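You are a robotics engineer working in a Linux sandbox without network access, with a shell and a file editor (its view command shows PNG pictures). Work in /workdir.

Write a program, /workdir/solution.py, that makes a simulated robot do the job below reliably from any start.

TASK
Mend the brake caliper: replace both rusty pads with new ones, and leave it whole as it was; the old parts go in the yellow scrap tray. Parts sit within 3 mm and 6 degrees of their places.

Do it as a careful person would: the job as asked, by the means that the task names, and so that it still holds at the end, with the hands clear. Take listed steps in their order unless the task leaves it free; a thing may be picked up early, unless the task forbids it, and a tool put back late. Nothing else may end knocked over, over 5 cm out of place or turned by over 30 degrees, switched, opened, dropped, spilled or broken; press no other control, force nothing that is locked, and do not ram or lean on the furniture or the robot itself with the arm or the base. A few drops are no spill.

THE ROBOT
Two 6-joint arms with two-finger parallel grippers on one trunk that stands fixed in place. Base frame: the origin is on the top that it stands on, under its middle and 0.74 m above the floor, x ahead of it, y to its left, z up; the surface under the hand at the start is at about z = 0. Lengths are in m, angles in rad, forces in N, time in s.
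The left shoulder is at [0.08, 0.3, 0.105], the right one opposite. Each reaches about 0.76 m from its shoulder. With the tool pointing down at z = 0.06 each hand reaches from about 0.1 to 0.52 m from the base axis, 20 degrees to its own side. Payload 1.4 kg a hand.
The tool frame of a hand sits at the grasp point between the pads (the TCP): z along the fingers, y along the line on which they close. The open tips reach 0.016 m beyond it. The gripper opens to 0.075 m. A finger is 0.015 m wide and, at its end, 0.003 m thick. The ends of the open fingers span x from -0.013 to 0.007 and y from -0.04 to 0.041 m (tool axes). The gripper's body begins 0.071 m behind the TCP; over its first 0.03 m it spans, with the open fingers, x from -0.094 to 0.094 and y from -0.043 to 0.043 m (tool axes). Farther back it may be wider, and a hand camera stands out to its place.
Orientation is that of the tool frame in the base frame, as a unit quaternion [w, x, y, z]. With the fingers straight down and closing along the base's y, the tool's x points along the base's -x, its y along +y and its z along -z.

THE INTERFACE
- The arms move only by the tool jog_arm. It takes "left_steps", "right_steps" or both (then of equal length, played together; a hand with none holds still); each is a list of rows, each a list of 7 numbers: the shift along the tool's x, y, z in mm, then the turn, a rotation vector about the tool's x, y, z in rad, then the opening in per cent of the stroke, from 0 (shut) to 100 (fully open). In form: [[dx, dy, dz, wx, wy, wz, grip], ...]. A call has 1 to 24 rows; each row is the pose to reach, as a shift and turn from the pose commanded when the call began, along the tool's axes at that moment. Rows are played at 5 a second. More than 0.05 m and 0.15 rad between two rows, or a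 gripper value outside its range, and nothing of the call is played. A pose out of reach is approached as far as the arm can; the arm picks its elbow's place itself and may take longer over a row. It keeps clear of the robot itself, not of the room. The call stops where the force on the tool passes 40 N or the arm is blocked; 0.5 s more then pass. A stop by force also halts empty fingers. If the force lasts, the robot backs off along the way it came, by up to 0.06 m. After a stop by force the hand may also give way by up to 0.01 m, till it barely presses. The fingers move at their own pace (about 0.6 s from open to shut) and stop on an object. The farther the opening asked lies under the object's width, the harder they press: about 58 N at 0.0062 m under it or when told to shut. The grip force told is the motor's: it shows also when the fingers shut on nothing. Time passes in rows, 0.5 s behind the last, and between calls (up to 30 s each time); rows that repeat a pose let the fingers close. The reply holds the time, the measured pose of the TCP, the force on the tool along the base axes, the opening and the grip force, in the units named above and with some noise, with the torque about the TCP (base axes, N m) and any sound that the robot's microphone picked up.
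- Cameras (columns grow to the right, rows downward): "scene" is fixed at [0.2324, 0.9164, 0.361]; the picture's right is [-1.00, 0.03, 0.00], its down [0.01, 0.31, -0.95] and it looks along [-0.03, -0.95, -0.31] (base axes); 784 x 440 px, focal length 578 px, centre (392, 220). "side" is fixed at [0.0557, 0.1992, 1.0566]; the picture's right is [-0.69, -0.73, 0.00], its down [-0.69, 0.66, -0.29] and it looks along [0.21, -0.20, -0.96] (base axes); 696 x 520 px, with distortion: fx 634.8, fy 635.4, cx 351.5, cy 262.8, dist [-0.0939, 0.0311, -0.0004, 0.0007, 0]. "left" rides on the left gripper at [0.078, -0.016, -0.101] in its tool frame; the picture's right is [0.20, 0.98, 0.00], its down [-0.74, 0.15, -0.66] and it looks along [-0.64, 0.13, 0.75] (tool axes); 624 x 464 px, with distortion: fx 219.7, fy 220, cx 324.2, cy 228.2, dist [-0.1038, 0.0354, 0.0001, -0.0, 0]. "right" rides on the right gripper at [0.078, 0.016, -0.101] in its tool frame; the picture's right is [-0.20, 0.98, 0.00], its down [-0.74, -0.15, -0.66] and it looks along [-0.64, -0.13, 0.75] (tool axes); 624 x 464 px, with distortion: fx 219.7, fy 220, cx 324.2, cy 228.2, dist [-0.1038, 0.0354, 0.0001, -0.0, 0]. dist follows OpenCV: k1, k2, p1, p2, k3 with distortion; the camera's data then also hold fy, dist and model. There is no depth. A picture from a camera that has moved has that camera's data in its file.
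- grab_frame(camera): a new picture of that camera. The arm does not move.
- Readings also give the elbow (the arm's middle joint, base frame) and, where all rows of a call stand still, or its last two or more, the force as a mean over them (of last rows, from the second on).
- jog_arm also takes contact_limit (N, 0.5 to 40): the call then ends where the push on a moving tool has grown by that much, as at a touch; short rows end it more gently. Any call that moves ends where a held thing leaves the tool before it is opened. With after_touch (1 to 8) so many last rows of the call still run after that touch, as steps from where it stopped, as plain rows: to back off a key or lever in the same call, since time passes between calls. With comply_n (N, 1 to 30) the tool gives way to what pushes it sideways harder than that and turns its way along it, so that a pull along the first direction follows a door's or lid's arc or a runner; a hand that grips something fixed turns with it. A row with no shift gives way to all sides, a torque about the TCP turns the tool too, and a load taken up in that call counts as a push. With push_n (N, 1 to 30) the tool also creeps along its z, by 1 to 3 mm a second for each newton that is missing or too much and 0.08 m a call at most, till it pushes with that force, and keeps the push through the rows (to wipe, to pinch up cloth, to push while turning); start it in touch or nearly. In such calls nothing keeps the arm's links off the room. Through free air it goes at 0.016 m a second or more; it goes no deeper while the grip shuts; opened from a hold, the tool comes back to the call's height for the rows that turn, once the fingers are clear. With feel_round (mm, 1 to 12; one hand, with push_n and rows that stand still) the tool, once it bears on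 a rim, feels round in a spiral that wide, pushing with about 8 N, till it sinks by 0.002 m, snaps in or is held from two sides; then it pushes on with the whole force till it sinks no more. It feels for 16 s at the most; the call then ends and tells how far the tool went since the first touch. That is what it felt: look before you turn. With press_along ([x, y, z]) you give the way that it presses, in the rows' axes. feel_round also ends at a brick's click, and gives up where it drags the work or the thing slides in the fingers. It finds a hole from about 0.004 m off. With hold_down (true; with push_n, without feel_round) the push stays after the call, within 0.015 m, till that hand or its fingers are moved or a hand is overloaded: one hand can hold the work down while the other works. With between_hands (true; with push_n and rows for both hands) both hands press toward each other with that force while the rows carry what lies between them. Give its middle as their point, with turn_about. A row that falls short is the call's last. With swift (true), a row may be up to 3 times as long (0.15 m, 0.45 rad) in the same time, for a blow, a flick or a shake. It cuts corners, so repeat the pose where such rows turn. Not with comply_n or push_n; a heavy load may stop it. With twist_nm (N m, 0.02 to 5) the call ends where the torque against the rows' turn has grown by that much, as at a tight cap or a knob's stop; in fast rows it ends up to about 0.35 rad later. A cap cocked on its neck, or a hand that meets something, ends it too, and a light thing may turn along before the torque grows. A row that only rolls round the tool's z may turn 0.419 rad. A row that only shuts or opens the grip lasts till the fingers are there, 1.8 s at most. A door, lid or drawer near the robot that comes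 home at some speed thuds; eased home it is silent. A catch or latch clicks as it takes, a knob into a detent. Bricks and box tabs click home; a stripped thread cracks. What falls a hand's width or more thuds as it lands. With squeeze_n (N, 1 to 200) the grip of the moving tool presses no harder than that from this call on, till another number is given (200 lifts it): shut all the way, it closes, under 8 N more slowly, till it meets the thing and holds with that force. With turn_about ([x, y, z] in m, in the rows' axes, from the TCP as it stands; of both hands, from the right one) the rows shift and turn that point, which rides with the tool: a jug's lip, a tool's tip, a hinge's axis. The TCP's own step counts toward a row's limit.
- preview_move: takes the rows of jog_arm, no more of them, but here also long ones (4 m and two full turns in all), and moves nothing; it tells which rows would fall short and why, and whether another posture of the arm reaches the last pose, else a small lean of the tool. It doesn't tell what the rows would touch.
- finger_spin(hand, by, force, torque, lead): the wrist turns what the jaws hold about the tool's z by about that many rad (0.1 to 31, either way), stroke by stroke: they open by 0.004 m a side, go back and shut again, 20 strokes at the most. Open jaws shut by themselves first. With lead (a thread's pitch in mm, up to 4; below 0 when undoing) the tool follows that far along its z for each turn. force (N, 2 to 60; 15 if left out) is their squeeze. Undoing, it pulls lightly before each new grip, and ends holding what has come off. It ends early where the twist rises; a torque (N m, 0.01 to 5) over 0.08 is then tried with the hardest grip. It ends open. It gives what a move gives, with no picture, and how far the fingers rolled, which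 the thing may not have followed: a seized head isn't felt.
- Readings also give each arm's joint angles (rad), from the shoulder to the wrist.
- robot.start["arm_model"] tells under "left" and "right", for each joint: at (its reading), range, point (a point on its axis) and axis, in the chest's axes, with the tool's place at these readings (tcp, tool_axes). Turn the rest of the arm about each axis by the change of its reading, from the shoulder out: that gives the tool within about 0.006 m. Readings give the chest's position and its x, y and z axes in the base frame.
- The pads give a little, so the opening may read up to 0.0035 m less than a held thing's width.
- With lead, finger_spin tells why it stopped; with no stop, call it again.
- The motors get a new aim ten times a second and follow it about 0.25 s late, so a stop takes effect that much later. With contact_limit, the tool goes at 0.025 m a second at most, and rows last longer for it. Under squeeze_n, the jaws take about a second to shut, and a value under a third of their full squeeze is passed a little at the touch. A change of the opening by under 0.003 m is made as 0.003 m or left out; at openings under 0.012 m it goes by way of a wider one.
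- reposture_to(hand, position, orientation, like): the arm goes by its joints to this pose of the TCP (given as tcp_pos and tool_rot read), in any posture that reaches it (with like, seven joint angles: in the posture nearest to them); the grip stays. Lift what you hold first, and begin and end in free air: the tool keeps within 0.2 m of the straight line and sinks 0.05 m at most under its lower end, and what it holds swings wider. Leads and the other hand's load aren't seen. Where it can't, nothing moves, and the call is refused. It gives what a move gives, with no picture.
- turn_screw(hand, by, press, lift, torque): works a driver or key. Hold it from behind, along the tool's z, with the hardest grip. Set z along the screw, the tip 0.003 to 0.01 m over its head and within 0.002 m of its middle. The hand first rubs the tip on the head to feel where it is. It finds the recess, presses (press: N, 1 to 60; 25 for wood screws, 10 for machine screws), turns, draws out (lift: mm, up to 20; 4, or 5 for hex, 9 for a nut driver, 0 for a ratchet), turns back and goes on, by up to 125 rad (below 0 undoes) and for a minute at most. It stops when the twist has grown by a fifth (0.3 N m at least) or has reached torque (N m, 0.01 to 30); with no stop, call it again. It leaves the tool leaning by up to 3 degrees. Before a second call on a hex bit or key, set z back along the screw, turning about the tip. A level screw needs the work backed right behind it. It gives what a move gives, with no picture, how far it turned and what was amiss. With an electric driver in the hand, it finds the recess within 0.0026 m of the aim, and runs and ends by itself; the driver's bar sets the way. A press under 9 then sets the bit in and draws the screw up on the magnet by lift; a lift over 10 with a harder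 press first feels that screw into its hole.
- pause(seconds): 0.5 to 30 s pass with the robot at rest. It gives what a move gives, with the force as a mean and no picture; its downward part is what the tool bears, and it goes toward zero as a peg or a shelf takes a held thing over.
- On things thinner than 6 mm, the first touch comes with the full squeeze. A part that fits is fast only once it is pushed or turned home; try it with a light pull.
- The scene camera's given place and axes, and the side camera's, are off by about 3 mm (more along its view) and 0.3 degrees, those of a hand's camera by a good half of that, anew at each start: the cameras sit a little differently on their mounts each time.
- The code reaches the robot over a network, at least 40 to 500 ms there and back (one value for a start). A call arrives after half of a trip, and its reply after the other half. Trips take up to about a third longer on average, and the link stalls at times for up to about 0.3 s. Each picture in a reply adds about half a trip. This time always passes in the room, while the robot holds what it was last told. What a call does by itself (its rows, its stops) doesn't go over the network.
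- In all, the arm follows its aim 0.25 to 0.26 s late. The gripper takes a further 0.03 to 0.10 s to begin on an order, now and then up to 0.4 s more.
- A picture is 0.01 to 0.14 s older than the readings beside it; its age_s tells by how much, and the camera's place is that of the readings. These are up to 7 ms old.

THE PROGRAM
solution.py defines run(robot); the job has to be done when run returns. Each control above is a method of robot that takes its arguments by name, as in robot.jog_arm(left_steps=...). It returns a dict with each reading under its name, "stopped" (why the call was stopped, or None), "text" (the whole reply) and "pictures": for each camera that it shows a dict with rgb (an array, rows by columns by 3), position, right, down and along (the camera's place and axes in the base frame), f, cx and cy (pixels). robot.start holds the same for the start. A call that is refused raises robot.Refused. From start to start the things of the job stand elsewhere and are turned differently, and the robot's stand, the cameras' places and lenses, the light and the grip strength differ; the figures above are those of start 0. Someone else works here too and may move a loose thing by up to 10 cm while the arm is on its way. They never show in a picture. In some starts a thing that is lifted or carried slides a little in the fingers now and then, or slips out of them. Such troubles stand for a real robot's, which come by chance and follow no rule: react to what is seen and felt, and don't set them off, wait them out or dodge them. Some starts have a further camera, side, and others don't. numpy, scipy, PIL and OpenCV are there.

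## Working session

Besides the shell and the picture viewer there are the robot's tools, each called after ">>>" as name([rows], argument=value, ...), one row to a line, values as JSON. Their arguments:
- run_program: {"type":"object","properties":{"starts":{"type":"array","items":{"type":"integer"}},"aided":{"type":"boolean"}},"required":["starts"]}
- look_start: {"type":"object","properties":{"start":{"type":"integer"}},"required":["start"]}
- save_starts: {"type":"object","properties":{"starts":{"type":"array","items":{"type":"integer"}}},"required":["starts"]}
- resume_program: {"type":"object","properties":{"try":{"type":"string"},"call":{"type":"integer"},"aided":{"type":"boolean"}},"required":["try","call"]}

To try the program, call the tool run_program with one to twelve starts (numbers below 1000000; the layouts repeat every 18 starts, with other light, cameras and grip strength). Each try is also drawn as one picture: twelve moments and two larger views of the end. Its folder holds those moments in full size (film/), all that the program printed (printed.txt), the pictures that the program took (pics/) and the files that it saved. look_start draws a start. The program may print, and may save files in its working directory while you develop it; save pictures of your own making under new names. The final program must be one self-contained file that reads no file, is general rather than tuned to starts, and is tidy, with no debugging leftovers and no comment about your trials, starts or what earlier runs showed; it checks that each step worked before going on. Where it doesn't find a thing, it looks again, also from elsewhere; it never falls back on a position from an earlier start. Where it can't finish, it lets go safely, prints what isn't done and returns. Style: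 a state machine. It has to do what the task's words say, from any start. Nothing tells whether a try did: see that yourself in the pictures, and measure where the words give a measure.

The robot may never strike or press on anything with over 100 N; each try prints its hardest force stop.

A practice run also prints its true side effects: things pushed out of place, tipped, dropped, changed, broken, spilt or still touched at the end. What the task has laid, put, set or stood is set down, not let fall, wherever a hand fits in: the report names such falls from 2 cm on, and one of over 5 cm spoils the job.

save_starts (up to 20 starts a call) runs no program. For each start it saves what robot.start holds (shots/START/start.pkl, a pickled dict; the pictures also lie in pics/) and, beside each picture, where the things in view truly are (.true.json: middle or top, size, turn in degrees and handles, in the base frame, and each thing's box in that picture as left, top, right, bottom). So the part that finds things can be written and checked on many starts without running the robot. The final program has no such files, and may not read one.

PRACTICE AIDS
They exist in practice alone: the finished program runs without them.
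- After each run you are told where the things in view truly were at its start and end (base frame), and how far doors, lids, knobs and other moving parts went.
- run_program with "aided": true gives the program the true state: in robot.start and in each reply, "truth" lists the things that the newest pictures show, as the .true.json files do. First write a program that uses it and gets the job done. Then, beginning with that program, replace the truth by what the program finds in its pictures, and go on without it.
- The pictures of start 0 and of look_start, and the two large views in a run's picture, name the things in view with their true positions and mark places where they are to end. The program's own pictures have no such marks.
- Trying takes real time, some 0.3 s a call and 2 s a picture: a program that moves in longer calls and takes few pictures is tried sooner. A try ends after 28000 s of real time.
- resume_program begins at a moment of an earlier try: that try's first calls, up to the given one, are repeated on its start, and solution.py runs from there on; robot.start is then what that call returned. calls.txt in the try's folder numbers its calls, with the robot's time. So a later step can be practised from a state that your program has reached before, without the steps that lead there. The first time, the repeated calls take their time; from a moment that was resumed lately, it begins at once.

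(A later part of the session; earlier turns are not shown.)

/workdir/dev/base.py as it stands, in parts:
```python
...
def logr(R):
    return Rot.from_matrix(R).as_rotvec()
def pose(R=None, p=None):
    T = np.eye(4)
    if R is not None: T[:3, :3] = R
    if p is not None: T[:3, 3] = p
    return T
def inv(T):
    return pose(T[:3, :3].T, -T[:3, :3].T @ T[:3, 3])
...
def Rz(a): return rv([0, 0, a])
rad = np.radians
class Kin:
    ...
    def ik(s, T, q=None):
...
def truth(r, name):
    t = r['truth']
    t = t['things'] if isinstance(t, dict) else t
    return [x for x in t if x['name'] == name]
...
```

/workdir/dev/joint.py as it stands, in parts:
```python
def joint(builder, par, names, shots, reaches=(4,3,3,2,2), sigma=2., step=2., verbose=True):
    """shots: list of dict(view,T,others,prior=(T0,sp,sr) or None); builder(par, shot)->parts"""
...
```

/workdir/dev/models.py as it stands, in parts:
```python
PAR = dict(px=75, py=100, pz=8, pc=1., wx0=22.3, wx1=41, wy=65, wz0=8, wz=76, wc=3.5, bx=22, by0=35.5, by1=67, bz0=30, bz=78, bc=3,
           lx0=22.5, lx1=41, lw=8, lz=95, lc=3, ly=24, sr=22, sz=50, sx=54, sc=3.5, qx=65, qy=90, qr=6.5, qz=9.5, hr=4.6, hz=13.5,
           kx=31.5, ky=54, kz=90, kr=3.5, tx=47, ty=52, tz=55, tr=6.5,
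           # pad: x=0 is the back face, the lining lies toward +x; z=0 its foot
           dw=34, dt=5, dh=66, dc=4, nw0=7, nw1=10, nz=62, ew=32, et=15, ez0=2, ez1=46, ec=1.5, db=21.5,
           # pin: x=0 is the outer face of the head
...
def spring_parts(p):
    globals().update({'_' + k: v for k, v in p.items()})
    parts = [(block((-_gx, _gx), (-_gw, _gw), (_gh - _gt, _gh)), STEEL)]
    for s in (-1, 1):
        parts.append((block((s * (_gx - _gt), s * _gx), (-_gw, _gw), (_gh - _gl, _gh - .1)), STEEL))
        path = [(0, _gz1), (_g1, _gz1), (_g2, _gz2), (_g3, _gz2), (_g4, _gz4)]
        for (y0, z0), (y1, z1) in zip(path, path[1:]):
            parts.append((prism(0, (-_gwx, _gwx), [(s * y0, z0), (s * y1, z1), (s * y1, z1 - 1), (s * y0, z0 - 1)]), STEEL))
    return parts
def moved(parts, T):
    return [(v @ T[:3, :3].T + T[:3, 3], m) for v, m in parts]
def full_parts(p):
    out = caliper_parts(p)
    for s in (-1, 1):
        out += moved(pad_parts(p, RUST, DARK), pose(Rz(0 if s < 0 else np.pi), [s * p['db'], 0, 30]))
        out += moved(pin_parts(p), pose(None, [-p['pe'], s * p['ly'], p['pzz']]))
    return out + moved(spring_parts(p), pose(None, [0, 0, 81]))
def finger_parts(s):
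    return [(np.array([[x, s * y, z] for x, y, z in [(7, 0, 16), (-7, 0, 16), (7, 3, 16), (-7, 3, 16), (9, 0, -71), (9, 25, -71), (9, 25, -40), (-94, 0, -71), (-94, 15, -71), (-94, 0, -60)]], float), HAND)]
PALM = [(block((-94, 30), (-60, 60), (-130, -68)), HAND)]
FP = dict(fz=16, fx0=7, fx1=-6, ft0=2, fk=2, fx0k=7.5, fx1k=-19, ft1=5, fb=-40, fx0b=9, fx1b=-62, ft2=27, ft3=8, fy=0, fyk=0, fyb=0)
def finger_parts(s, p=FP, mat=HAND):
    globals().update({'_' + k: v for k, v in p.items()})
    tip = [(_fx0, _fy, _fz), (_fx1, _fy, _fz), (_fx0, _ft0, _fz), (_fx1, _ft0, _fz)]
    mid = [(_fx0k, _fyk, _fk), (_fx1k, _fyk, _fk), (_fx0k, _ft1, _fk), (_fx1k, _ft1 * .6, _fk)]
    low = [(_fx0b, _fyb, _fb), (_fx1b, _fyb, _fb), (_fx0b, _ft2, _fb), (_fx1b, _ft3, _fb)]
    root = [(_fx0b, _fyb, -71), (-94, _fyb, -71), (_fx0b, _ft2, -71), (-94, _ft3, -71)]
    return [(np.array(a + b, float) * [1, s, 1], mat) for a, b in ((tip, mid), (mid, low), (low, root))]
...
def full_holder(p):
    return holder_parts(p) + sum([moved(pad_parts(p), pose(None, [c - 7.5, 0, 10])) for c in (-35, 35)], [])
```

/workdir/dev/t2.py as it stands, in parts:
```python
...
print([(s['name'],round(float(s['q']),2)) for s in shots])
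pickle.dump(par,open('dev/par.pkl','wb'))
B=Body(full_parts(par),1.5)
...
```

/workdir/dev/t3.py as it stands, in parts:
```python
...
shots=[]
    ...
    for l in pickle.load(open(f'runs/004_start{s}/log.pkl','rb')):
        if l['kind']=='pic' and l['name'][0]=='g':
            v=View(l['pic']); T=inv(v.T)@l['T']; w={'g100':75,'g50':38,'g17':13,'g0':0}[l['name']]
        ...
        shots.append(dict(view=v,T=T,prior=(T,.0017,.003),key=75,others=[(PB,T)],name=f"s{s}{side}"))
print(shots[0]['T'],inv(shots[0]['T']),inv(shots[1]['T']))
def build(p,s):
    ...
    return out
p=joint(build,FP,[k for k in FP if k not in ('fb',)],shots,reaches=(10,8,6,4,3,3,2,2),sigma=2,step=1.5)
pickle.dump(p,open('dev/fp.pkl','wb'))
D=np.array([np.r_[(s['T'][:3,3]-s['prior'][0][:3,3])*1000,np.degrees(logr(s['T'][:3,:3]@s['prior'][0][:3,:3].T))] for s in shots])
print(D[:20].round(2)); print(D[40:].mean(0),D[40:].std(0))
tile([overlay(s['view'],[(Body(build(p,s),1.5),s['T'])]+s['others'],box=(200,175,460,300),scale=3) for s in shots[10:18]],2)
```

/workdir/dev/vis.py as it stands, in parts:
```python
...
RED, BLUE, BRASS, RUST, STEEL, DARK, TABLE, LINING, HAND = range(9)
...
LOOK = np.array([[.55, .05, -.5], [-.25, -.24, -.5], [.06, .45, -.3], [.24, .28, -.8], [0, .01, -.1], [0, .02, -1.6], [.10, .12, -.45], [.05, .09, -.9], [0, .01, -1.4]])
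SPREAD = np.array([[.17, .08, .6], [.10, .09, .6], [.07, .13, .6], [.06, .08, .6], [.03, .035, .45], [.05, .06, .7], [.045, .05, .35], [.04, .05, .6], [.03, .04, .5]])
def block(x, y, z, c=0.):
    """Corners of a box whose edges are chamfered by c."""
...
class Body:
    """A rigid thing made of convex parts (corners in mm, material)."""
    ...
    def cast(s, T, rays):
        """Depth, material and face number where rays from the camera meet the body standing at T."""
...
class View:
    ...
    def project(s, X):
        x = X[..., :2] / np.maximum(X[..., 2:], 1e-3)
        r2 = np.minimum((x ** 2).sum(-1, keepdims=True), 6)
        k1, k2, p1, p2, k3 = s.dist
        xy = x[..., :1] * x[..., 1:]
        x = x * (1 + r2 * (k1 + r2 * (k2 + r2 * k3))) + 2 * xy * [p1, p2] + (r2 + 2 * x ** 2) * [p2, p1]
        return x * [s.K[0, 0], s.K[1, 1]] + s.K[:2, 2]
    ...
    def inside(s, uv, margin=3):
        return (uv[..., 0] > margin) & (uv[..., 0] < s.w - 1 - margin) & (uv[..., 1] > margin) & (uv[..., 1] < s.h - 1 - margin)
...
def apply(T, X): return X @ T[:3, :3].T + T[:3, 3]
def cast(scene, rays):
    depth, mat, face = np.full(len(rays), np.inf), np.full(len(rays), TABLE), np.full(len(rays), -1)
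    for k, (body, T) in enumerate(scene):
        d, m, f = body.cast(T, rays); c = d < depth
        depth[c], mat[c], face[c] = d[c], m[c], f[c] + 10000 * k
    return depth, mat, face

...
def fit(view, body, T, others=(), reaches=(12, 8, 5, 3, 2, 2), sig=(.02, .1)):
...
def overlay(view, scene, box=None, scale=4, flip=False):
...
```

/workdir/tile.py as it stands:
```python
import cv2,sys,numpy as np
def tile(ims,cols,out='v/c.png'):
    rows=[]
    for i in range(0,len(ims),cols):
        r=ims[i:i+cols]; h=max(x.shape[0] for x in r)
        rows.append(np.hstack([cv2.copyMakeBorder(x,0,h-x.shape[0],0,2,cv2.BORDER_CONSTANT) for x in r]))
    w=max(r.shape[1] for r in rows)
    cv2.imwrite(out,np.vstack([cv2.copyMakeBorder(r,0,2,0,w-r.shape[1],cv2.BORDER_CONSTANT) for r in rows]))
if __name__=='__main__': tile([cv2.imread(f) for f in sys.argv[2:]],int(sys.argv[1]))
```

View /workdir/v/c.png

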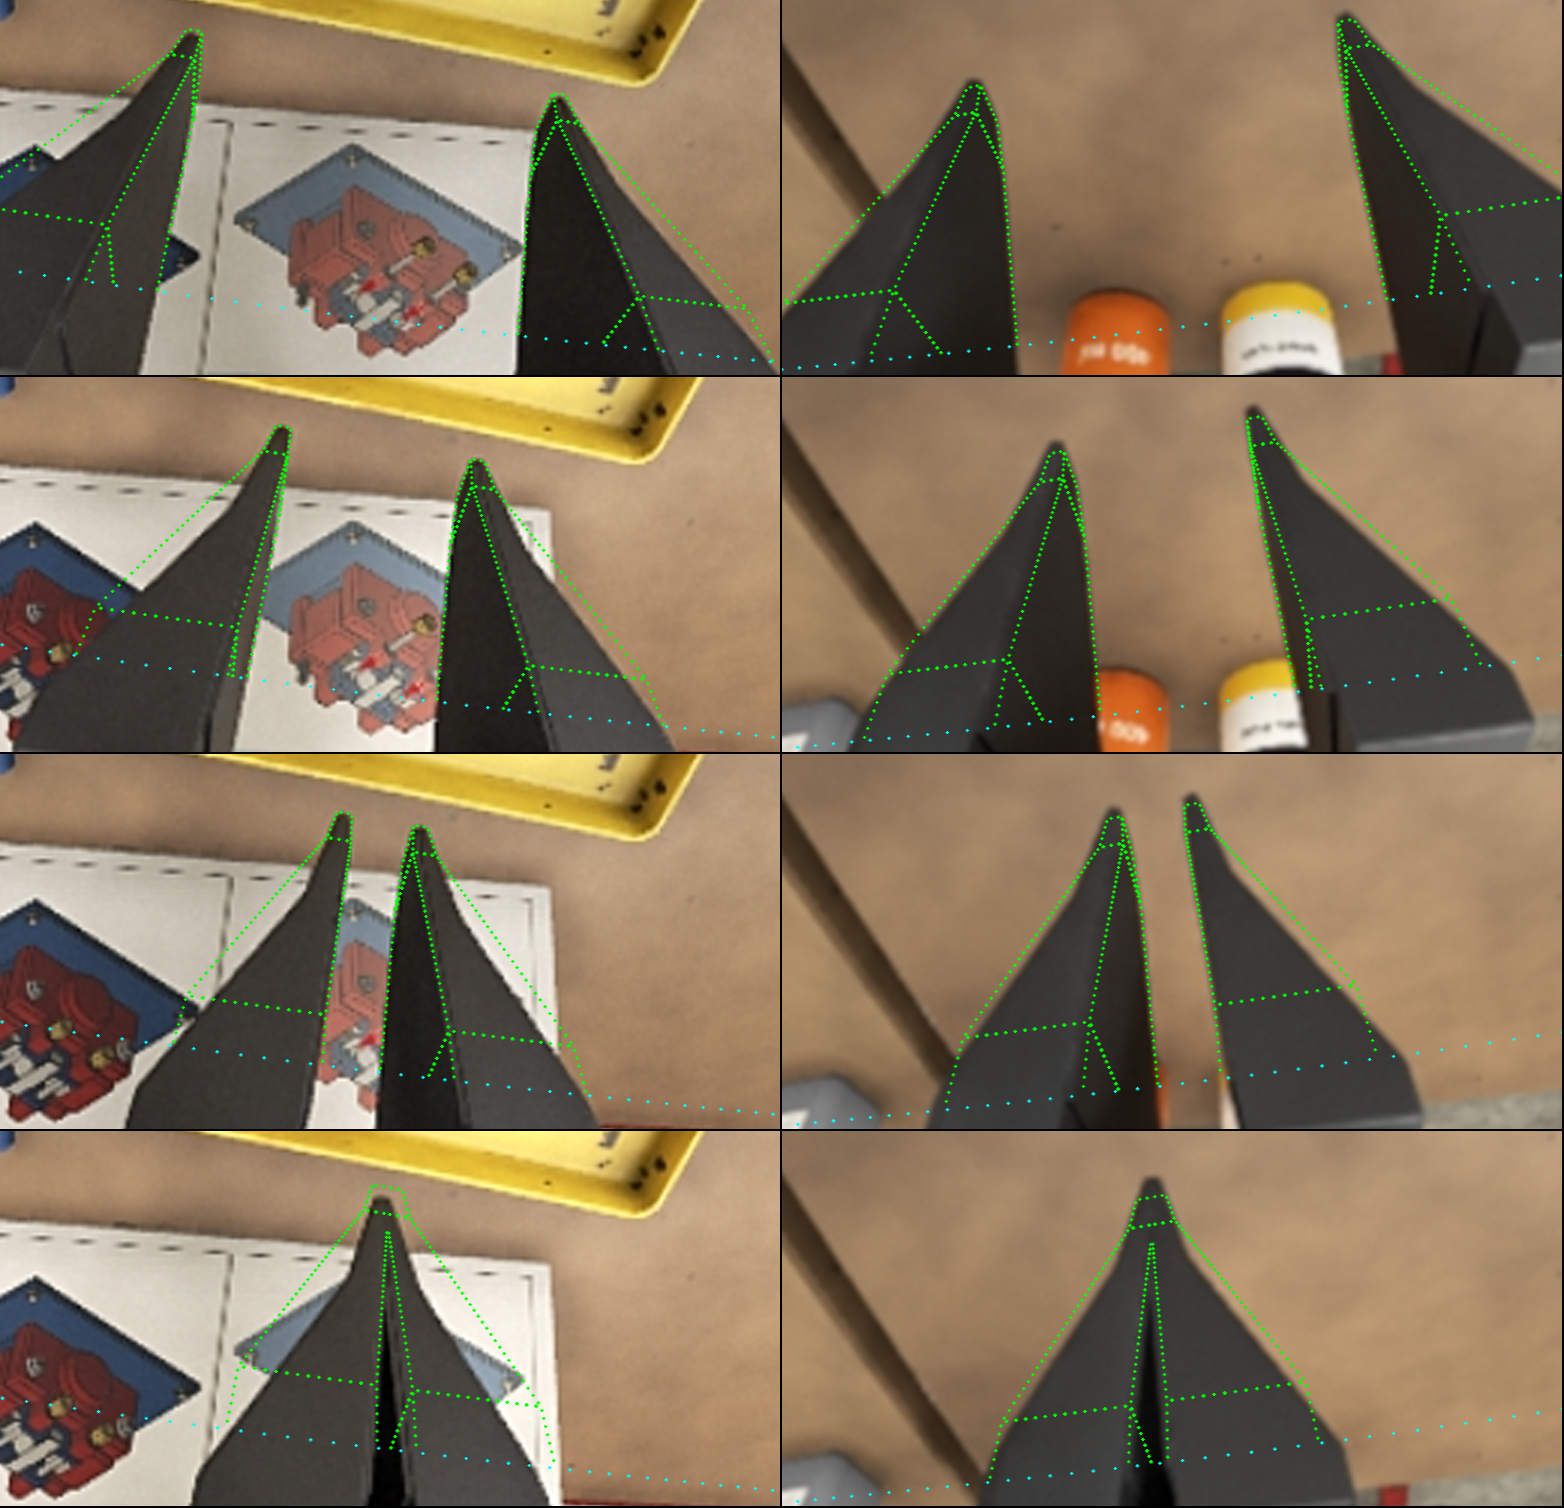

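```bash
cd /workdir; python3 - <<'E'
import re
s=open('dev/models.py').read()
s=re.sub(r"FP = dict\(.*\)","FP = dict(fz=16, fx0=6.5, fx1=-6, ft0=2, fk=-9, fx0k=6.5, fx1k=-27, ft1=6, fb=-50, fx0b=7, fx1b=-70, ft2=27, ft3=8, fy=0, fyk=0.3, fyb=2.5)",s)
open('dev/models.py','w').write(s)
s=open('dev/t3.py').read()
s=s.replace("l['name'][0]=='g'","l['name'][0]=='g' and l['name']!='g0'").replace("reaches=(10,8,6,4,3,3,2,2)","reaches=(6,6,4,4,3,3,2,2,2,2)").replace("('fb',)","('fb','fz')")
s=s.replace("print(shots[0]['T'],inv(shots[0]['T']),inv(shots[1]['T']))","for k in (0,1): print(np.mean([inv(s['T']) for s in shots[k::2]],0),np.std([inv(s['T']) for s in shots[k::2]],0)[:3,3])")
s=s.replace("print(D[:20].round(2)); print(D[40:].mean(0),D[40:].std(0))","print(D[:32,:3].reshape(4,4,6).round(1)); print(D[32:].mean(0),D[32:].std(0))").replace("shots[10:18]","shots[8:14:5]")
open('dev/t3.py','w').write(s)
s=open('dev/models.py').read()
s=s.replace("(-130, -68)","(-130, -74)")
open('dev/models.py','w').write(s)
E
python3 dev/t3.py
```

```text
[[ 0.2022 -0.739  -0.6427  0.0778]
 [ 0.9793  0.1521  0.1331 -0.0167]
 [-0.0006 -0.6563  0.7545 -0.1021]
 [ 0.      0.      0.      1.    ]] [0.0008 0.0005 0.0001]
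[[-0.203  -0.7386 -0.6429  0.0776]
 [ 0.9792 -0.153  -0.1334  0.0161]
 [ 0.0002 -0.6566  0.7543 -0.1014]
 [ 0.      0.      0.      1.    ]] [0.0002 0.0002 0.0002]
6 0.109 5.17
6 0.235 1.86
4 0.391 0.69
4 0.429 0.53
3 0.442 0.26
3 0.437 0.24
2 0.439 0.11
2 0.438 0.09
2 0.437 0.1
2 0.437 0.12
fx0=5.1, fx1=-5.9?, ft0=3.7, fk=-3.8, fx0k=4.7, fx1k=-21.9?, ft1=6.0, fx0b=5.8, fx1b=-65.0?, ft2=23.4, ft3=8.0?, fy=0.4, fyk=0.3, fyb=3.6
[[[-0.5 -0.6 -1.6  0.3  1.4  0.8]
  [-0.5 -0.7 -0.5  0.3  1.5  1. ]
  [-0.6 -0.6  0.5  0.5  1.5  1.1]
  [-0.5 -0.6 -1.6  0.5  1.4  1. ]]

 [[ 0.2  2.1  0.8  0.7 -2.3 -1.8]
  [-0.2  2.3  1.2  0.7 -2.4 -0.8]
  [-0.3  2.5  1.   0.7 -2.3  0.1]
  [-0.2  2.2  0.5  0.6 -2.4 -1.6]]

 [[-1.7 -0.4 -0.6  0.9  1.5 -0.3]
  [-1.7 -0.4  0.1  0.5  1.4  0.5]
  [-1.7 -0.1  0.6  0.7  1.5  0.8]
  [-1.7 -0.4 -0.4  0.7  1.3  0.8]]

 [[ 0.8 -1.2 -2.8 -2.1 -0.5 -2.1]
  [ 0.8 -1.2 -2.  -2.1 -0.5 -0.9]
  [ 0.8 -1.4  0.1 -2.1 -0.4  0.3]
  [ 0.8 -1.3 -2.7 -2.1 -0.6 -1.4]]]
[-0.235   0.4014 -0.3309  0.0056  0.0078  0.0103] [1.14   1.2555 1.8759 0.0121 0.0134 0.0399]
```

View /workdir/v/c.png

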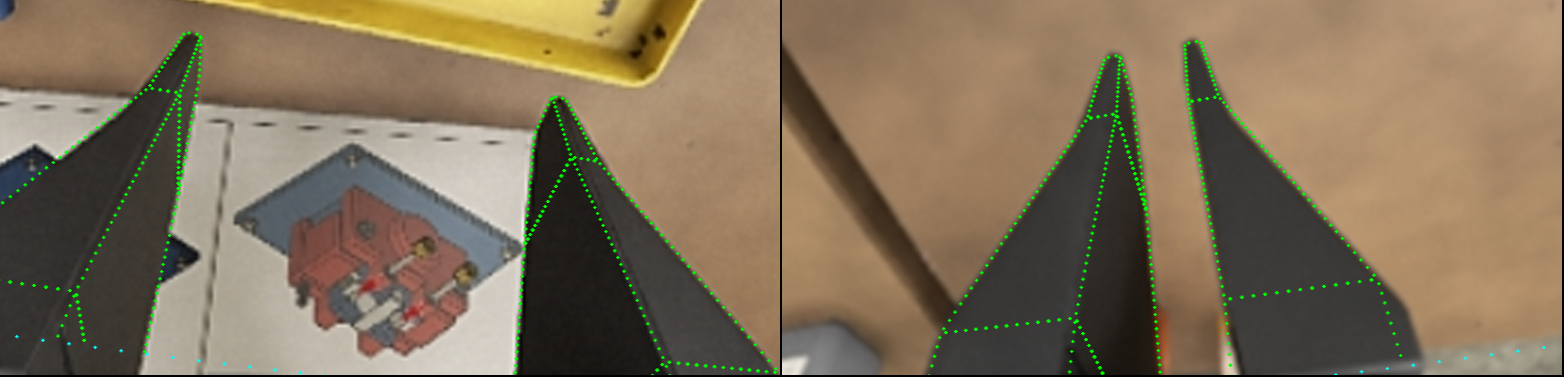

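```bash
cd /workdir; cat > dev/t4.py <<'E'
for f in ('base','vis','models','joint'): exec(open(f'dev/{f}.py').read())
from tile import tile
ims=[]
for s in range(18):
    d=pickle.load(open(f'shots/{s}/start.pkl','rb'))
    for side in ('left','right'):
        p=d['pictures'][side]; im=p['rgb'].astype(float); cx,cy=int(p['cx']),int(p['cy'])
        g=np.median(im[cy+130:cy+220,cx-40:cx+40].reshape(-1,3),0); t=np.median(im[cy-80:cy-40,cx-40:cx+40].reshape(-1,3),0)
        tw=t/g*g.mean()
        if side=='left' or s<3: print(s,side,im.shape,p['f'],p['cx'],p['cy'],p['dist'][:2],g,t,(tw/tw[1]).round(2))
        if side=='left': ims.append(cv2.resize(p['rgb'][...,::-1],(312,232),interpolation=cv2.INTER_AREA))
tile(ims,6)
E
python3 dev/t4.py
```

```text
0 left (464, 624, 3) 219.7 324.2 228.2 [-0.1038  0.0354] [64. 65. 62.] [172. 150. 119.] [1.16 1.   0.83]
0 right (464, 624, 3) 219.7 324.2 228.2 [-0.1038  0.0354] [55. 56. 55.] [168. 140. 110.] [1.22 1.   0.8 ]
1 left (464, 624, 3) 219.7 324.2 228.2 [-0.1038  0.0354] [62. 62. 61.] [163. 139. 112.] [1.17 1.   0.82]
1 right (464, 624, 3) 219.7 324.2 228.2 [-0.1038  0.0354] [51. 53. 53.] [150. 127. 100.] [1.23 1.   0.79]
2 left (464, 624, 3) 219.7 324.2 228.2 [-0.1038  0.0354] [59. 59. 56.] [174. 151. 118.] [1.15 1.   0.82]
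2 right (464, 624, 3) 219.7 324.2 228.2 [-0.1038  0.0354] [56. 56. 52.] [66. 70. 92.] [0.94 1.   1.42]
3 left (464, 624, 3) 219.7 324.2 228.2 [-0.1038  0.0354] [71. 66. 60.] [183. 149. 112.] [1.14 1.   0.83]
4 left (464, 624, 3) 219.7 324.2 228.2 [-0.1038  0.0354] [60. 58. 55.] [147. 120.  94.] [1.18 1.   0.83]
5 left (464, 624, 3) 219.7 324.2 228.2 [-0.1038  0.0354] [58. 56. 51.] [168.  157.5 123. ] [1.03 1.   0.86]
6 left (464, 624, 3) 219.7 324.2 228.2 [-0.1038  0.0354] [72. 66. 60.] [195. 156. 109.] [1.15 1.   0.77]
7 left (464, 624, 3) 219.7 324.2 228.2 [-0.1038  0.0354] [59. 58. 55.] [151. 126.  90.] [1.18 1.   0.75]
8 left (464, 624, 3) 219.7 324.2 228.2 [-0.1038  0.0354] [51. 52. 48.] [153. 131.  99.] [1.19 1.   0.82]
9 left (464, 624, 3) 219.7 324.2 228.2 [-0.1038  0.0354] [75. 76. 74.] [213. 215. 205.] [1.   1.   0.98]
10 left (464, 624, 3) 219.7 324.2 228.2 [-0.1038  0.0354] [80. 77. 75.] [198. 172. 140.] [1.11 1.   0.84]
11 left (464, 624, 3) 219.7 324.2 228.2 [-0.1038  0.0354] [76. 76. 72.] [191. 164. 130.] [1.16 1.   0.84]
12 left (464, 624, 3) 219.7 324.2 228.2 [-0.1038  0.0354] [59. 60. 59.] [147. 126. 100.] [1.19 1.   0.81]
13 left (464, 624, 3) 219.7 324.2 228.2 [-0.1038  0.0354] [44. 42. 38.] [127. 104.  76.] [1.17 1.   0.81]
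14 left (464, 624, 3) 219.7 324.2 228.2 [-0.1038  0.0354] [64. 62. 58.] [165. 139.  97.] [1.15 1.   0.75]
15 left (464, 624, 3) 219.7 324.2 228.2 [-0.1038  0.0354] [65. 67. 66.] [163. 149. 108.] [1.13 1.   0.74]
16 left (464, 624, 3) 219.7 324.2 228.2 [-0.1038  0.0354] [68. 69. 66.] [179. 156. 116.] [1.16 1.   0.78]
17 left (464, 624, 3) 219.7 324.2 228.2 [-0.1038  0.0354] [71. 74. 73.] [183.  164.5 134. ] [1.16 1.   0.83]
```

View /workdir/v/c.png

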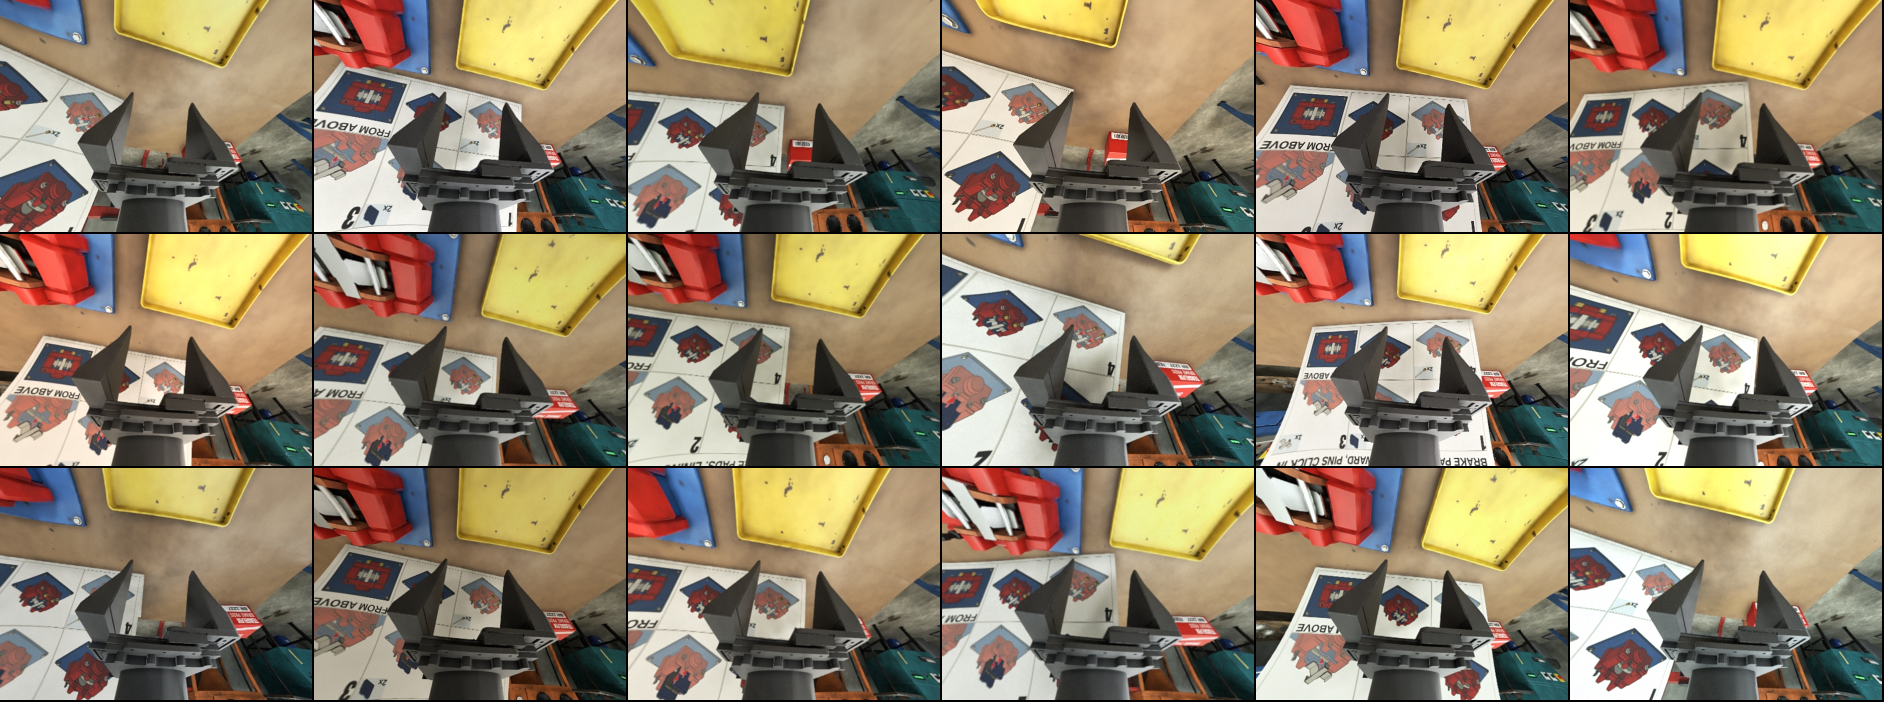

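```bash
cd /workdir; python3 - <<'E'
import re,pickle
s=open('dev/models.py').read()
p=pickle.load(open('dev/par.pkl','rb'))
p.update(px=75,py=100,pz=8,pc=1.5,wx0=22.2,wx1=42,wy=66,wz=76,wc=4,bx=23,by0=35,by1=68,bz0=30,bz=78,bc=4,lx0=22.3,lx1=42,lw=8,lz=94.3,lc=2.5,sr=25,sz=48,sx=56,sc=4.5,gt=1,gl=1.5,gw=7)
s=re.sub(r"PAR = dict\(.*?gh=13\)","PAR = dict("+", ".join(f"{k}={round(float(v),1)}" for k,v in p.items())+")",s,flags=re.S)
f=pickle.load(open('dev/fp.pkl','rb'))
s=re.sub(r"FP = dict\(.*\)","FP = dict("+", ".join(f"{k}={round(float(v),1)}" for k,v in f.items())+")",s)
s=s.replace("        parts.append((block((s * (_gx - _gt), s * _gx), (-_gw, _gw), (_gh - _gl, _gh - .1)), STEEL))\n","")
open('dev/models.py','w').write(s)
E
cat >> dev/joint.py <<'E'
def jaws(w):
    out=[]
    for k in (-1,1):
        f=finger_parts(k,FP,DARK); f[2]=(f[2][0],HAND); out+=moved(f,pose(None,[0,k*w/2,0]))
    return out
JAWS=Body(jaws(75),1.5)
def mount(side):
    s=1 if side=='left' else -1
    u,_,vt=np.linalg.svd(np.array([[.2025*s,-.7388,-.6428],[.9793,.1525*s,.1332*s],[0,-.6564,.7544]]))
    return pose(u@vt,[.0777,-.016*s,-.1014])
def calib(v,side):
    T=inv(mount(side))
    return fit(v,JAWS,T,[(PB,T)],reaches=(8,6,4,3,2,2,2),sig=(.004,.002))
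class St(dict): pass
E
cat > dev/t5.py <<'E'
for f in ('base','vis','models','joint'): exec(open(f'dev/{f}.py').read())
L=[l for l in pickle.load(open('runs/003_start0/log.pkl','rb')) if l['kind']=='pic' and l['cam']=='left']
Ps=pickle.load(open('dev/p003.pkl','rb')); B=Body(full_parts(PAR),3)
K=Kin(pickle.load(open('shots/0/start.pkl','rb')),'left'); C=pose(None,[.31,.05,0])
cal=[calib(View(l['pic']),'left') for l in L]
print(np.array([inv(c[0])[:3,3]*1000 for c in cal]).T.round(1),[round(c[1],2) for c in cal])
tool=cal[3][0]
for n,(l,P) in enumerate(zip(L,Ps)):
    v=View(l['pic']); hand=[(JAWS,tool),(PB,tool)]
    if n==9: P=fit(v,B,inv(v.T)@L[8]['T']@inv(mount('left')@inv(mount('left')))@inv(L[8]['T'])@View(L[8]['pic']).T@Ps[8],hand)[0]
    P,q,cnt=fit(v,B,P,hand,reaches=(3,2,2))
    true=C@inv(P)@tool; read=v.T@inv(mount('left'))
    qr=K.ik(read,l['q']); qt=K.ik(true,l['q'])
    print(n,round(q,2),l['q'].round(2),np.degrees(qt-qr).round(2),((read[:3,3]-l['T'][:3,3])*1000).round(1),np.degrees(logr(read[:3,:3]@l['T'][:3,:3].T)).round(2))
E
python3 dev/t5.py
```

```text
[[  79.2   79.3   79.2   79.2   79.3   79.3   79.3   79.2   79.2   79.3   79.3   79.2   79.2]
 [ -17.4  -17.5  -17.4  -17.4  -17.5  -17.4  -17.4  -17.4  -17.4  -17.4  -17.4  -17.4  -17.4]
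 [-103.5 -103.5 -103.4 -103.4 -103.7 -103.5 -103.6 -103.7 -103.5 -103.6 -103.5 -103.4 -103.6]] [np.float64(0.8), np.float64(0.72), np.float64(0.8), np.float64(0.82), np.float64(0.78), np.float64(0.84), np.float64(0.81), np.float64(0.61), np.float64(0.8), np.float64(0.78), np.float64(0.83), np.float64(0.86), np.float64(0.75)]
0 0.81 [0.71 0.46 1.2  1.48 1.57 0.7 ] [-0.56  0.75 -0.76  1.4   1.23  4.26] [-0.8  0.1  0.5] [-0.01 -0.04  0.06]
1 0.78 [0.61 0.55 1.13 1.47 1.57 0.62] [-0.62  0.69 -0.75  1.3   1.17  4.42] [-1.2  0.3  0.6] [ 0.04 -0.    0.02]
2 0.74 [0.71 0.2  1.61 1.34 1.57 0.71] [-0.99  0.69 -0.5   1.35  1.22  4.  ] [-1.4  0.1  0.5] [0.06 0.09 0.07]
3 0.75 [0.8  0.3  1.48 1.36 1.57 0.8 ] [-0.82  0.56 -0.46  1.32  1.25  4.12] [-1.1 -0.4  0.7] [-0.04  0.    0.01]
4 0.76 [0.85 0.16 1.75 1.22 1.57 0.85] [-1.09  0.51 -0.28  1.32  1.3   4.08] [-1.9  1.   0.3] [ 0.24  0.35 -0.03]
5 0.77 [0.79 0.51 1.14 1.49 1.57 0.  ] [-0.65  0.75 -0.76  1.44  1.04  4.23] [-1.   0.   0.4] [-0.1   0.09  0.09]
6 0.77 [ 0.87  0.46  1.24  1.45  1.57 -0.7 ] [-0.81  0.49 -0.16  1.17  1.34  4.32] [-1.3  0.4  0.1] [0.1  0.21 0.03]
7 0.79 [ 0.9   0.66  0.95  1.54  1.57 -0.68] [-0.82  0.46 -0.27  1.19  1.22  4.36] [-1.3 -0.2  0.4] [ 0.02  0.02 -0.01]
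8 0.79 [ 0.74  0.35  1.41  1.39  1.57 -0.83] [-0.75  0.6  -0.45  1.29  1.32  4.33] [-1.4  0.2  0.4] [0.1  0.21 0.09]
9 0.79 [ 0.91  0.34  1.4   1.4   1.57 -1.36] [-0.93  0.35 -0.04  1.2   1.22  4.17] [-1.5 -0.  -0.2] [0.   0.13 0.06]
10 0.78 [ 0.78  0.51  1.11  1.51  1.57 -0.  ] [-0.64  0.64 -0.63  1.38  1.11  4.14] [-0.8  0.4  0.5] [-0.03  0.19  0.16]
11 0.76 [0.66 0.35 1.38 1.42 1.57 1.36] [-0.43  0.63 -0.51  1.25  1.48  4.31] [-0.7  0.1  0.3] [-0.01  0.07  0.04]
12 0.78 [0.7  0.46 1.19 1.49 1.57 0.7 ] [-0.76  0.79 -0.83  1.5   1.33  4.3 ] [-0.9 -0.2  0.3] [ 0.02 -0.01  0.01]
```

```bash
cd /workdir; cat >> dev/vis.py <<'E'

def classes(view):
    """How much each pixel looks like each material."""
    if not hasattr(view, 'post'):
        like = np.stack([np.exp(-.5 * (((view.feat - m) / s) ** 2).sum(2)) / s.prod() ** .5 for m, s in zip(LOOK.astype(np.float32), SPREAD.astype(np.float32))], 2)
        like[..., DARK] = like[..., STEEL] = like[..., HAND] = like[..., [DARK, STEEL]].max(2)
        view.post = like / (like.max(2, keepdims=True) + .05)
    return view.post

def template(view, body, T, others=(), n=900, rim=.12):
    """Points of the body in sight and of the table round it (camera frame), with their materials."""
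    uv = view.project(apply(T, body.verts)); lo, hi = uv.min(0), uv.max(0)
    lo, hi = np.maximum(lo - rim * (hi - lo), 0), np.minimum(hi + rim * (hi - lo), [view.w - 1, view.h - 1])
    if (hi - lo).min() < 4: return None
    pitch = max(1., np.sqrt((hi - lo).prod() / n))
    gx, gy = np.meshgrid(np.arange(lo[0], hi[0], pitch), np.arange(lo[1], hi[1], pitch))
    rays = view.rays(np.c_[gx.ravel(), gy.ravel()])
    depth, mat, face = cast([(body, T)] + list(others), rays)
    own = (face >= 0) & (face < 10000)
    if own.sum() < 15: return None
    ring = (cv2.dilate(own.reshape(gx.shape).astype(np.uint8), np.ones((5, 5))).ravel() > 0) & (face < 0)
    depth[ring] = np.median(depth[own])
    keep = own | ring
    return rays[keep] * depth[keep, None], mat[keep]

def likeness(view, X, mat):
    """Mean match of the materials at the points X (any leading axes), each material counting by the root of its share."""
    uv = view.project(X); seen = view.inside(uv, 0)
    px = np.clip(uv + .5, 0, [view.w - 1, view.h - 1]).astype(int)
    w = np.bincount(mat)[mat] ** -.5
    return (np.where(seen, classes(view)[px[..., 1], px[..., 0], mat], .3) * w).sum(-1) / w.sum()

def search(view, Tcam, body, guesses, span, pitch=.006, others=(), keep=4):
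    """Best poses (camera frame) of a body shifted over the table round each guess (world frame)."""
    g = np.arange(-int(span / pitch), int(span / pitch) + 1) * pitch
    shifts = np.array([[x, y, 0] for x in g for y in g]) @ Tcam[:3, :3]
    found = []
    for G in guesses:
        T = inv(Tcam) @ G
        t = template(view, body, T, others, 500)
        if t is None: continue
        s = likeness(view, t[0][None] + shifts[:, None], t[1]); k = s.argmax()
        found.append((s[k], pose(None, shifts[k]) @ T))
    return sorted(found, key=lambda f: -f[0])[:keep]
E
cat > dev/t6.py <<'E'
for f in ('base','vis','models','joint'): exec(open(f'dev/{f}.py').read())
from tile import tile
import json
par={**PAR,**HP}; B=Body(full_holder(par),3); shots=[]
for s in (3,4,9,13):
    LL=[l for l in pickle.load(open(f'runs/004_start{s}/log.pkl','rb')) if l['kind']=='pic' and l['side']=='right']
    tool=calib(View(LL[0]['pic']),'right')[0]; hand=[(Body([(v,HAND) for v,m in jaws(75)],20),tool),(PB,tool)]
    for l in LL:
        if l['name'][0]!='h': continue
        h=truth(l['r'],'pad holder')[0]; v=View(l['pic'])
        G=[pose(Rz(rad(h['yaw']+90+a)),np.r_[h['centre'][:2],z]) for a in (-6,-3,0,3,6) for z in (-.008,0,.008)]
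        f=search(v,v.T,B,G,.024,.003,hand)
        P,q,n=max((fit(v,B,T,hand,reaches=(10,8,5,3,3,2)) for _,T in f[:2]),key=lambda r:r[1])
        print(s,l['name'],round(f[0][0],2),round(q,2),n,end=' | ')
        shots.append(dict(view=v,T=P,others=hand,name=f"{s}{l['name']}"))
for s in range(18):
    d=pickle.load(open(f'shots/{s}/start.pkl','rb'))
    h=[t for t in json.load(open(f'shots/{s}/pics/000_side.true.json'))['things'] if t['name']=='pad holder']
    if not h: continue
    h=h[0]
    for cam in ('scene','side'):
        v=View(d['pictures'][cam]); T0=inv(v.T)@pose(Rz(rad(h['yaw']+90)),np.r_[h['centre'][:2],0])
        if T0[2,3]>1.1: continue
        P,q,cnt=fit(v,B,T0,reaches=(8,5,3,2),sig=(.006,.012))
        if q>.45: shots.append(dict(view=v,T=P,prior=(T0,.006,.01),name=f'{cam}{s}',w=.5))
names=['oz','oc','u0','u1','u0b','u1b','uy0','uy1','uc','eg','dt','dc','nw0','nw1','nz','ew','et','ez1','ec','dw','ox','oy','uz']
par=joint(lambda p,s:full_holder(p),par,names,shots,reaches=(4,3,3,2,2,2),step=3)
pickle.dump(par,open('dev/par2.pkl','wb'))
print([(s['name'],round(float(s['q']),2)) for s in shots])
B=Body(full_holder(par),1.5); D={s['name']:s for s in shots}
tile([overlay(D[k]['view'],[(B,D[k]['T'])],scale=sc) for k,sc in (('4h1',4),('scene3',6))],2)
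E
time python3 dev/t6.py
```

```text
3 h1 0.81 0.64 503 | 3 h2 0.8 0.74 538 | 3 h3 0.82 0.7 586 | 3 h4 0.81 0.78 525 | 4 h0 0.86 0.58 479 | 4 h1 0.83 0.65 487 | 4 h2 0.84 0.61 425 | 4 h3 0.85 0.72 542 | 4 h4 0.9 0.78 498 | 4 h5 0.85 0.7 602 | 9 h1 0.88 0.65 492 | 9 h2 0.88 0.74 543 | 9 h3 0.87 0.73 609 | 9 h4 0.88 0.78 534 | 13 h0 0.72 0.64 574 | 13 h1 0.74 0.7 488 | 13 h2 0.72 0.79 501 | 13 h3 0.74 0.7 609 | 13 h4 0.79 0.73 527 | 13 h5 0.72 0.64 594 | 4 0.468 1.37
3 0.575 0.57
3 0.621 0.36
2 0.663 2.11
2 0.574 1.03
2 0.641 0.46
oz=6.8, oc=0.2, u0=7.8, u1=13.0, u0b=8.1, u1b=12.9, uy0=35.7, uy1=39.5, uc=0.2, eg=1.9, dt=5.1, dc=4.3, nw0=8.0?, nw1=10.0, nz=62.0, ew=30.4, et=14.8, ez1=42.1, ec=0.1, dw=34.2, ox=70.8, oy=45.7, uz=24.6
[('3h1', 0.54), ('3h2', 0.59), ('3h3', 0.62), ('3h4', 0.76), ('4h0', 0.52), ('4h1', 0.47), ('4h2', 0.47), ('4h3', 0.57), ('4h4', 0.72), ('4h5', 0.56), ('9h1', 0.48), ('9h2', 0.6), ('9h3', 0.64), ('9h4', 0.75), ('13h0', 0.62), ('13h1', 0.49), ('13h2', 0.57), ('13h3', 0.65), ('13h4', 0.73), ('13h5', 0.64), ('scene0', 0.67), ('side0', 0.77), ('scene2', 0.73), ('side2', 0.7), ('scene3', 0.41), ('side3', 0.7), ('scene4', 0.69), ('side5', 0.8), ('scene7', 0.57), ('scene8', 0.65), ('scene10', 0.71), ('side12', 0.77), ('scene13', 0.44), ('side13', 0.85), ('side14', 0.8), ('scene16', 0.7), ('side17', 0.76)]
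real	0m19.863s
user	0m38.696s
sys	0m0.411s
```

View /workdir/v/c.png

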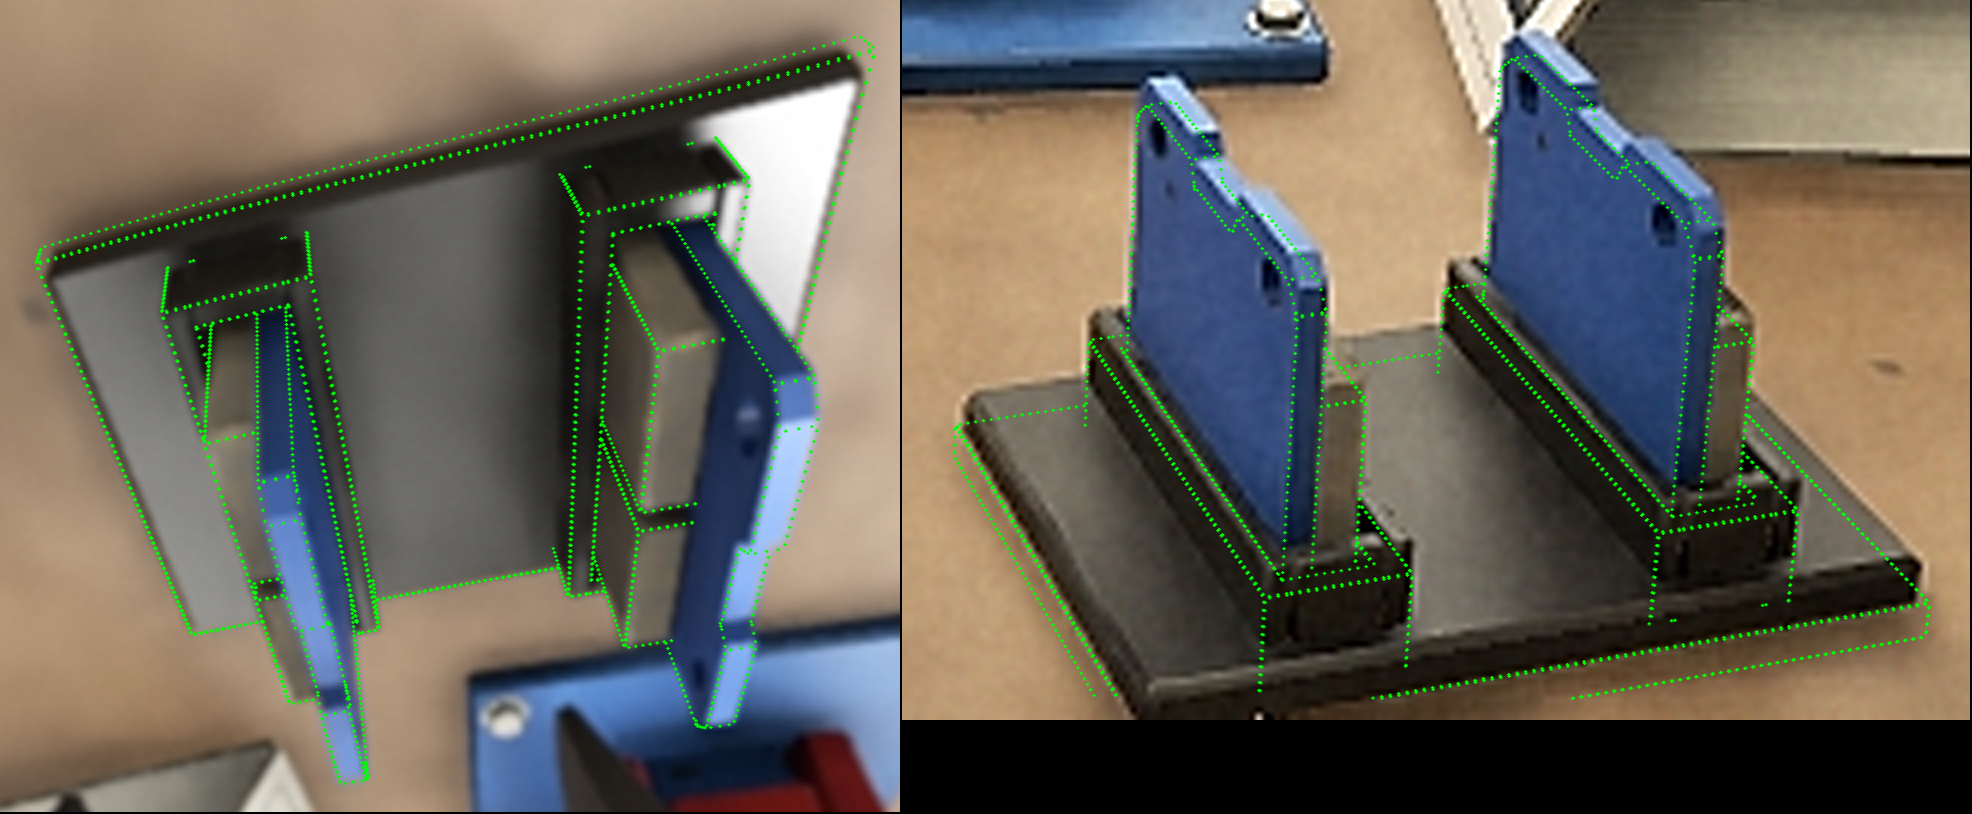

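```bash
cd /workdir; python3 - <<'E'
s=open('dev/t6.py').read()
s=s.replace("par={**PAR,**HP};","par={**PAR,**HP,**dict(oz=9,oc=1.5,uc=0,ec=0,u0=8.5,u1=13,u0b=8.5,u1b=13,uy0=35.5,uy1=39.5,eg=1.5,ew=30.5,ez1=42,nw0=8,nw1=10,nz=62,dw=34,dt=5)};")
s=s.replace("P,q,cnt=fit(v,B,T0,reaches=(8,5,3,2),sig=(.006,.012))","f=search(v,v.T,B,[pose(None,[0,0,z])@v.T@T0 for z in (-.006,-.003,0,.003,.006)],.008,.001); P,q,cnt=fit(v,B,f[0][1],reaches=(4,3,2),sig=(.006,.012))")
s=s.replace("'oc',","").replace("'uc',","").replace("'ec',","").replace("q>.45","q>.55").replace("print(s,l['name'],round(f[0][0],2),round(q,2),n,end=' | ')","pass")
open('dev/t6.py','w').write(s)
E
python3 dev/t6.py
```

```text
4 0.611 0.66
3 0.672 0.25
3 0.676 0.13
2 0.711 0.08
2 0.711 0.07
2 0.711 0.06
oz=9.7, u0=7.9, u1=13.0, u0b=8.1, u1b=13.0, uy0=35.8, uy1=39.3, eg=1.9, dt=5.1, dc=4.3, nw0=8.1?, nw1=10.0, nz=62.1, ew=30.1, et=14.9, ez1=41.8?, dw=34.2, ox=70.2, oy=45.1, uz=24.8
[('3h1', 0.63), ('3h2', 0.7), ('3h3', 0.76), ('3h4', 0.76), ('4h0', 0.57), ('4h1', 0.57), ('4h2', 0.58), ('4h3', 0.71), ('4h4', 0.75), ('4h5', 0.65), ('9h1', 0.6), ('9h2', 0.72), ('9h3', 0.77), ('9h4', 0.75), ('13h0', 0.68), ('13h1', 0.61), ('13h2', 0.67), ('13h3', 0.76), ('13h4', 0.73), ('13h5', 0.7), ('scene0', 0.73), ('side0', 0.71), ('scene2', 0.87), ('side2', 0.68), ('scene3', 0.87), ('side3', 0.71), ('scene4', 0.73), ('side5', 0.73), ('scene7', 0.73), ('scene8', 0.76), ('scene10', 0.71), ('side12', 0.73), ('scene13', 0.72), ('side13', 0.77), ('side14', 0.7), ('scene16', 0.76), ('side17', 0.74)]
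```

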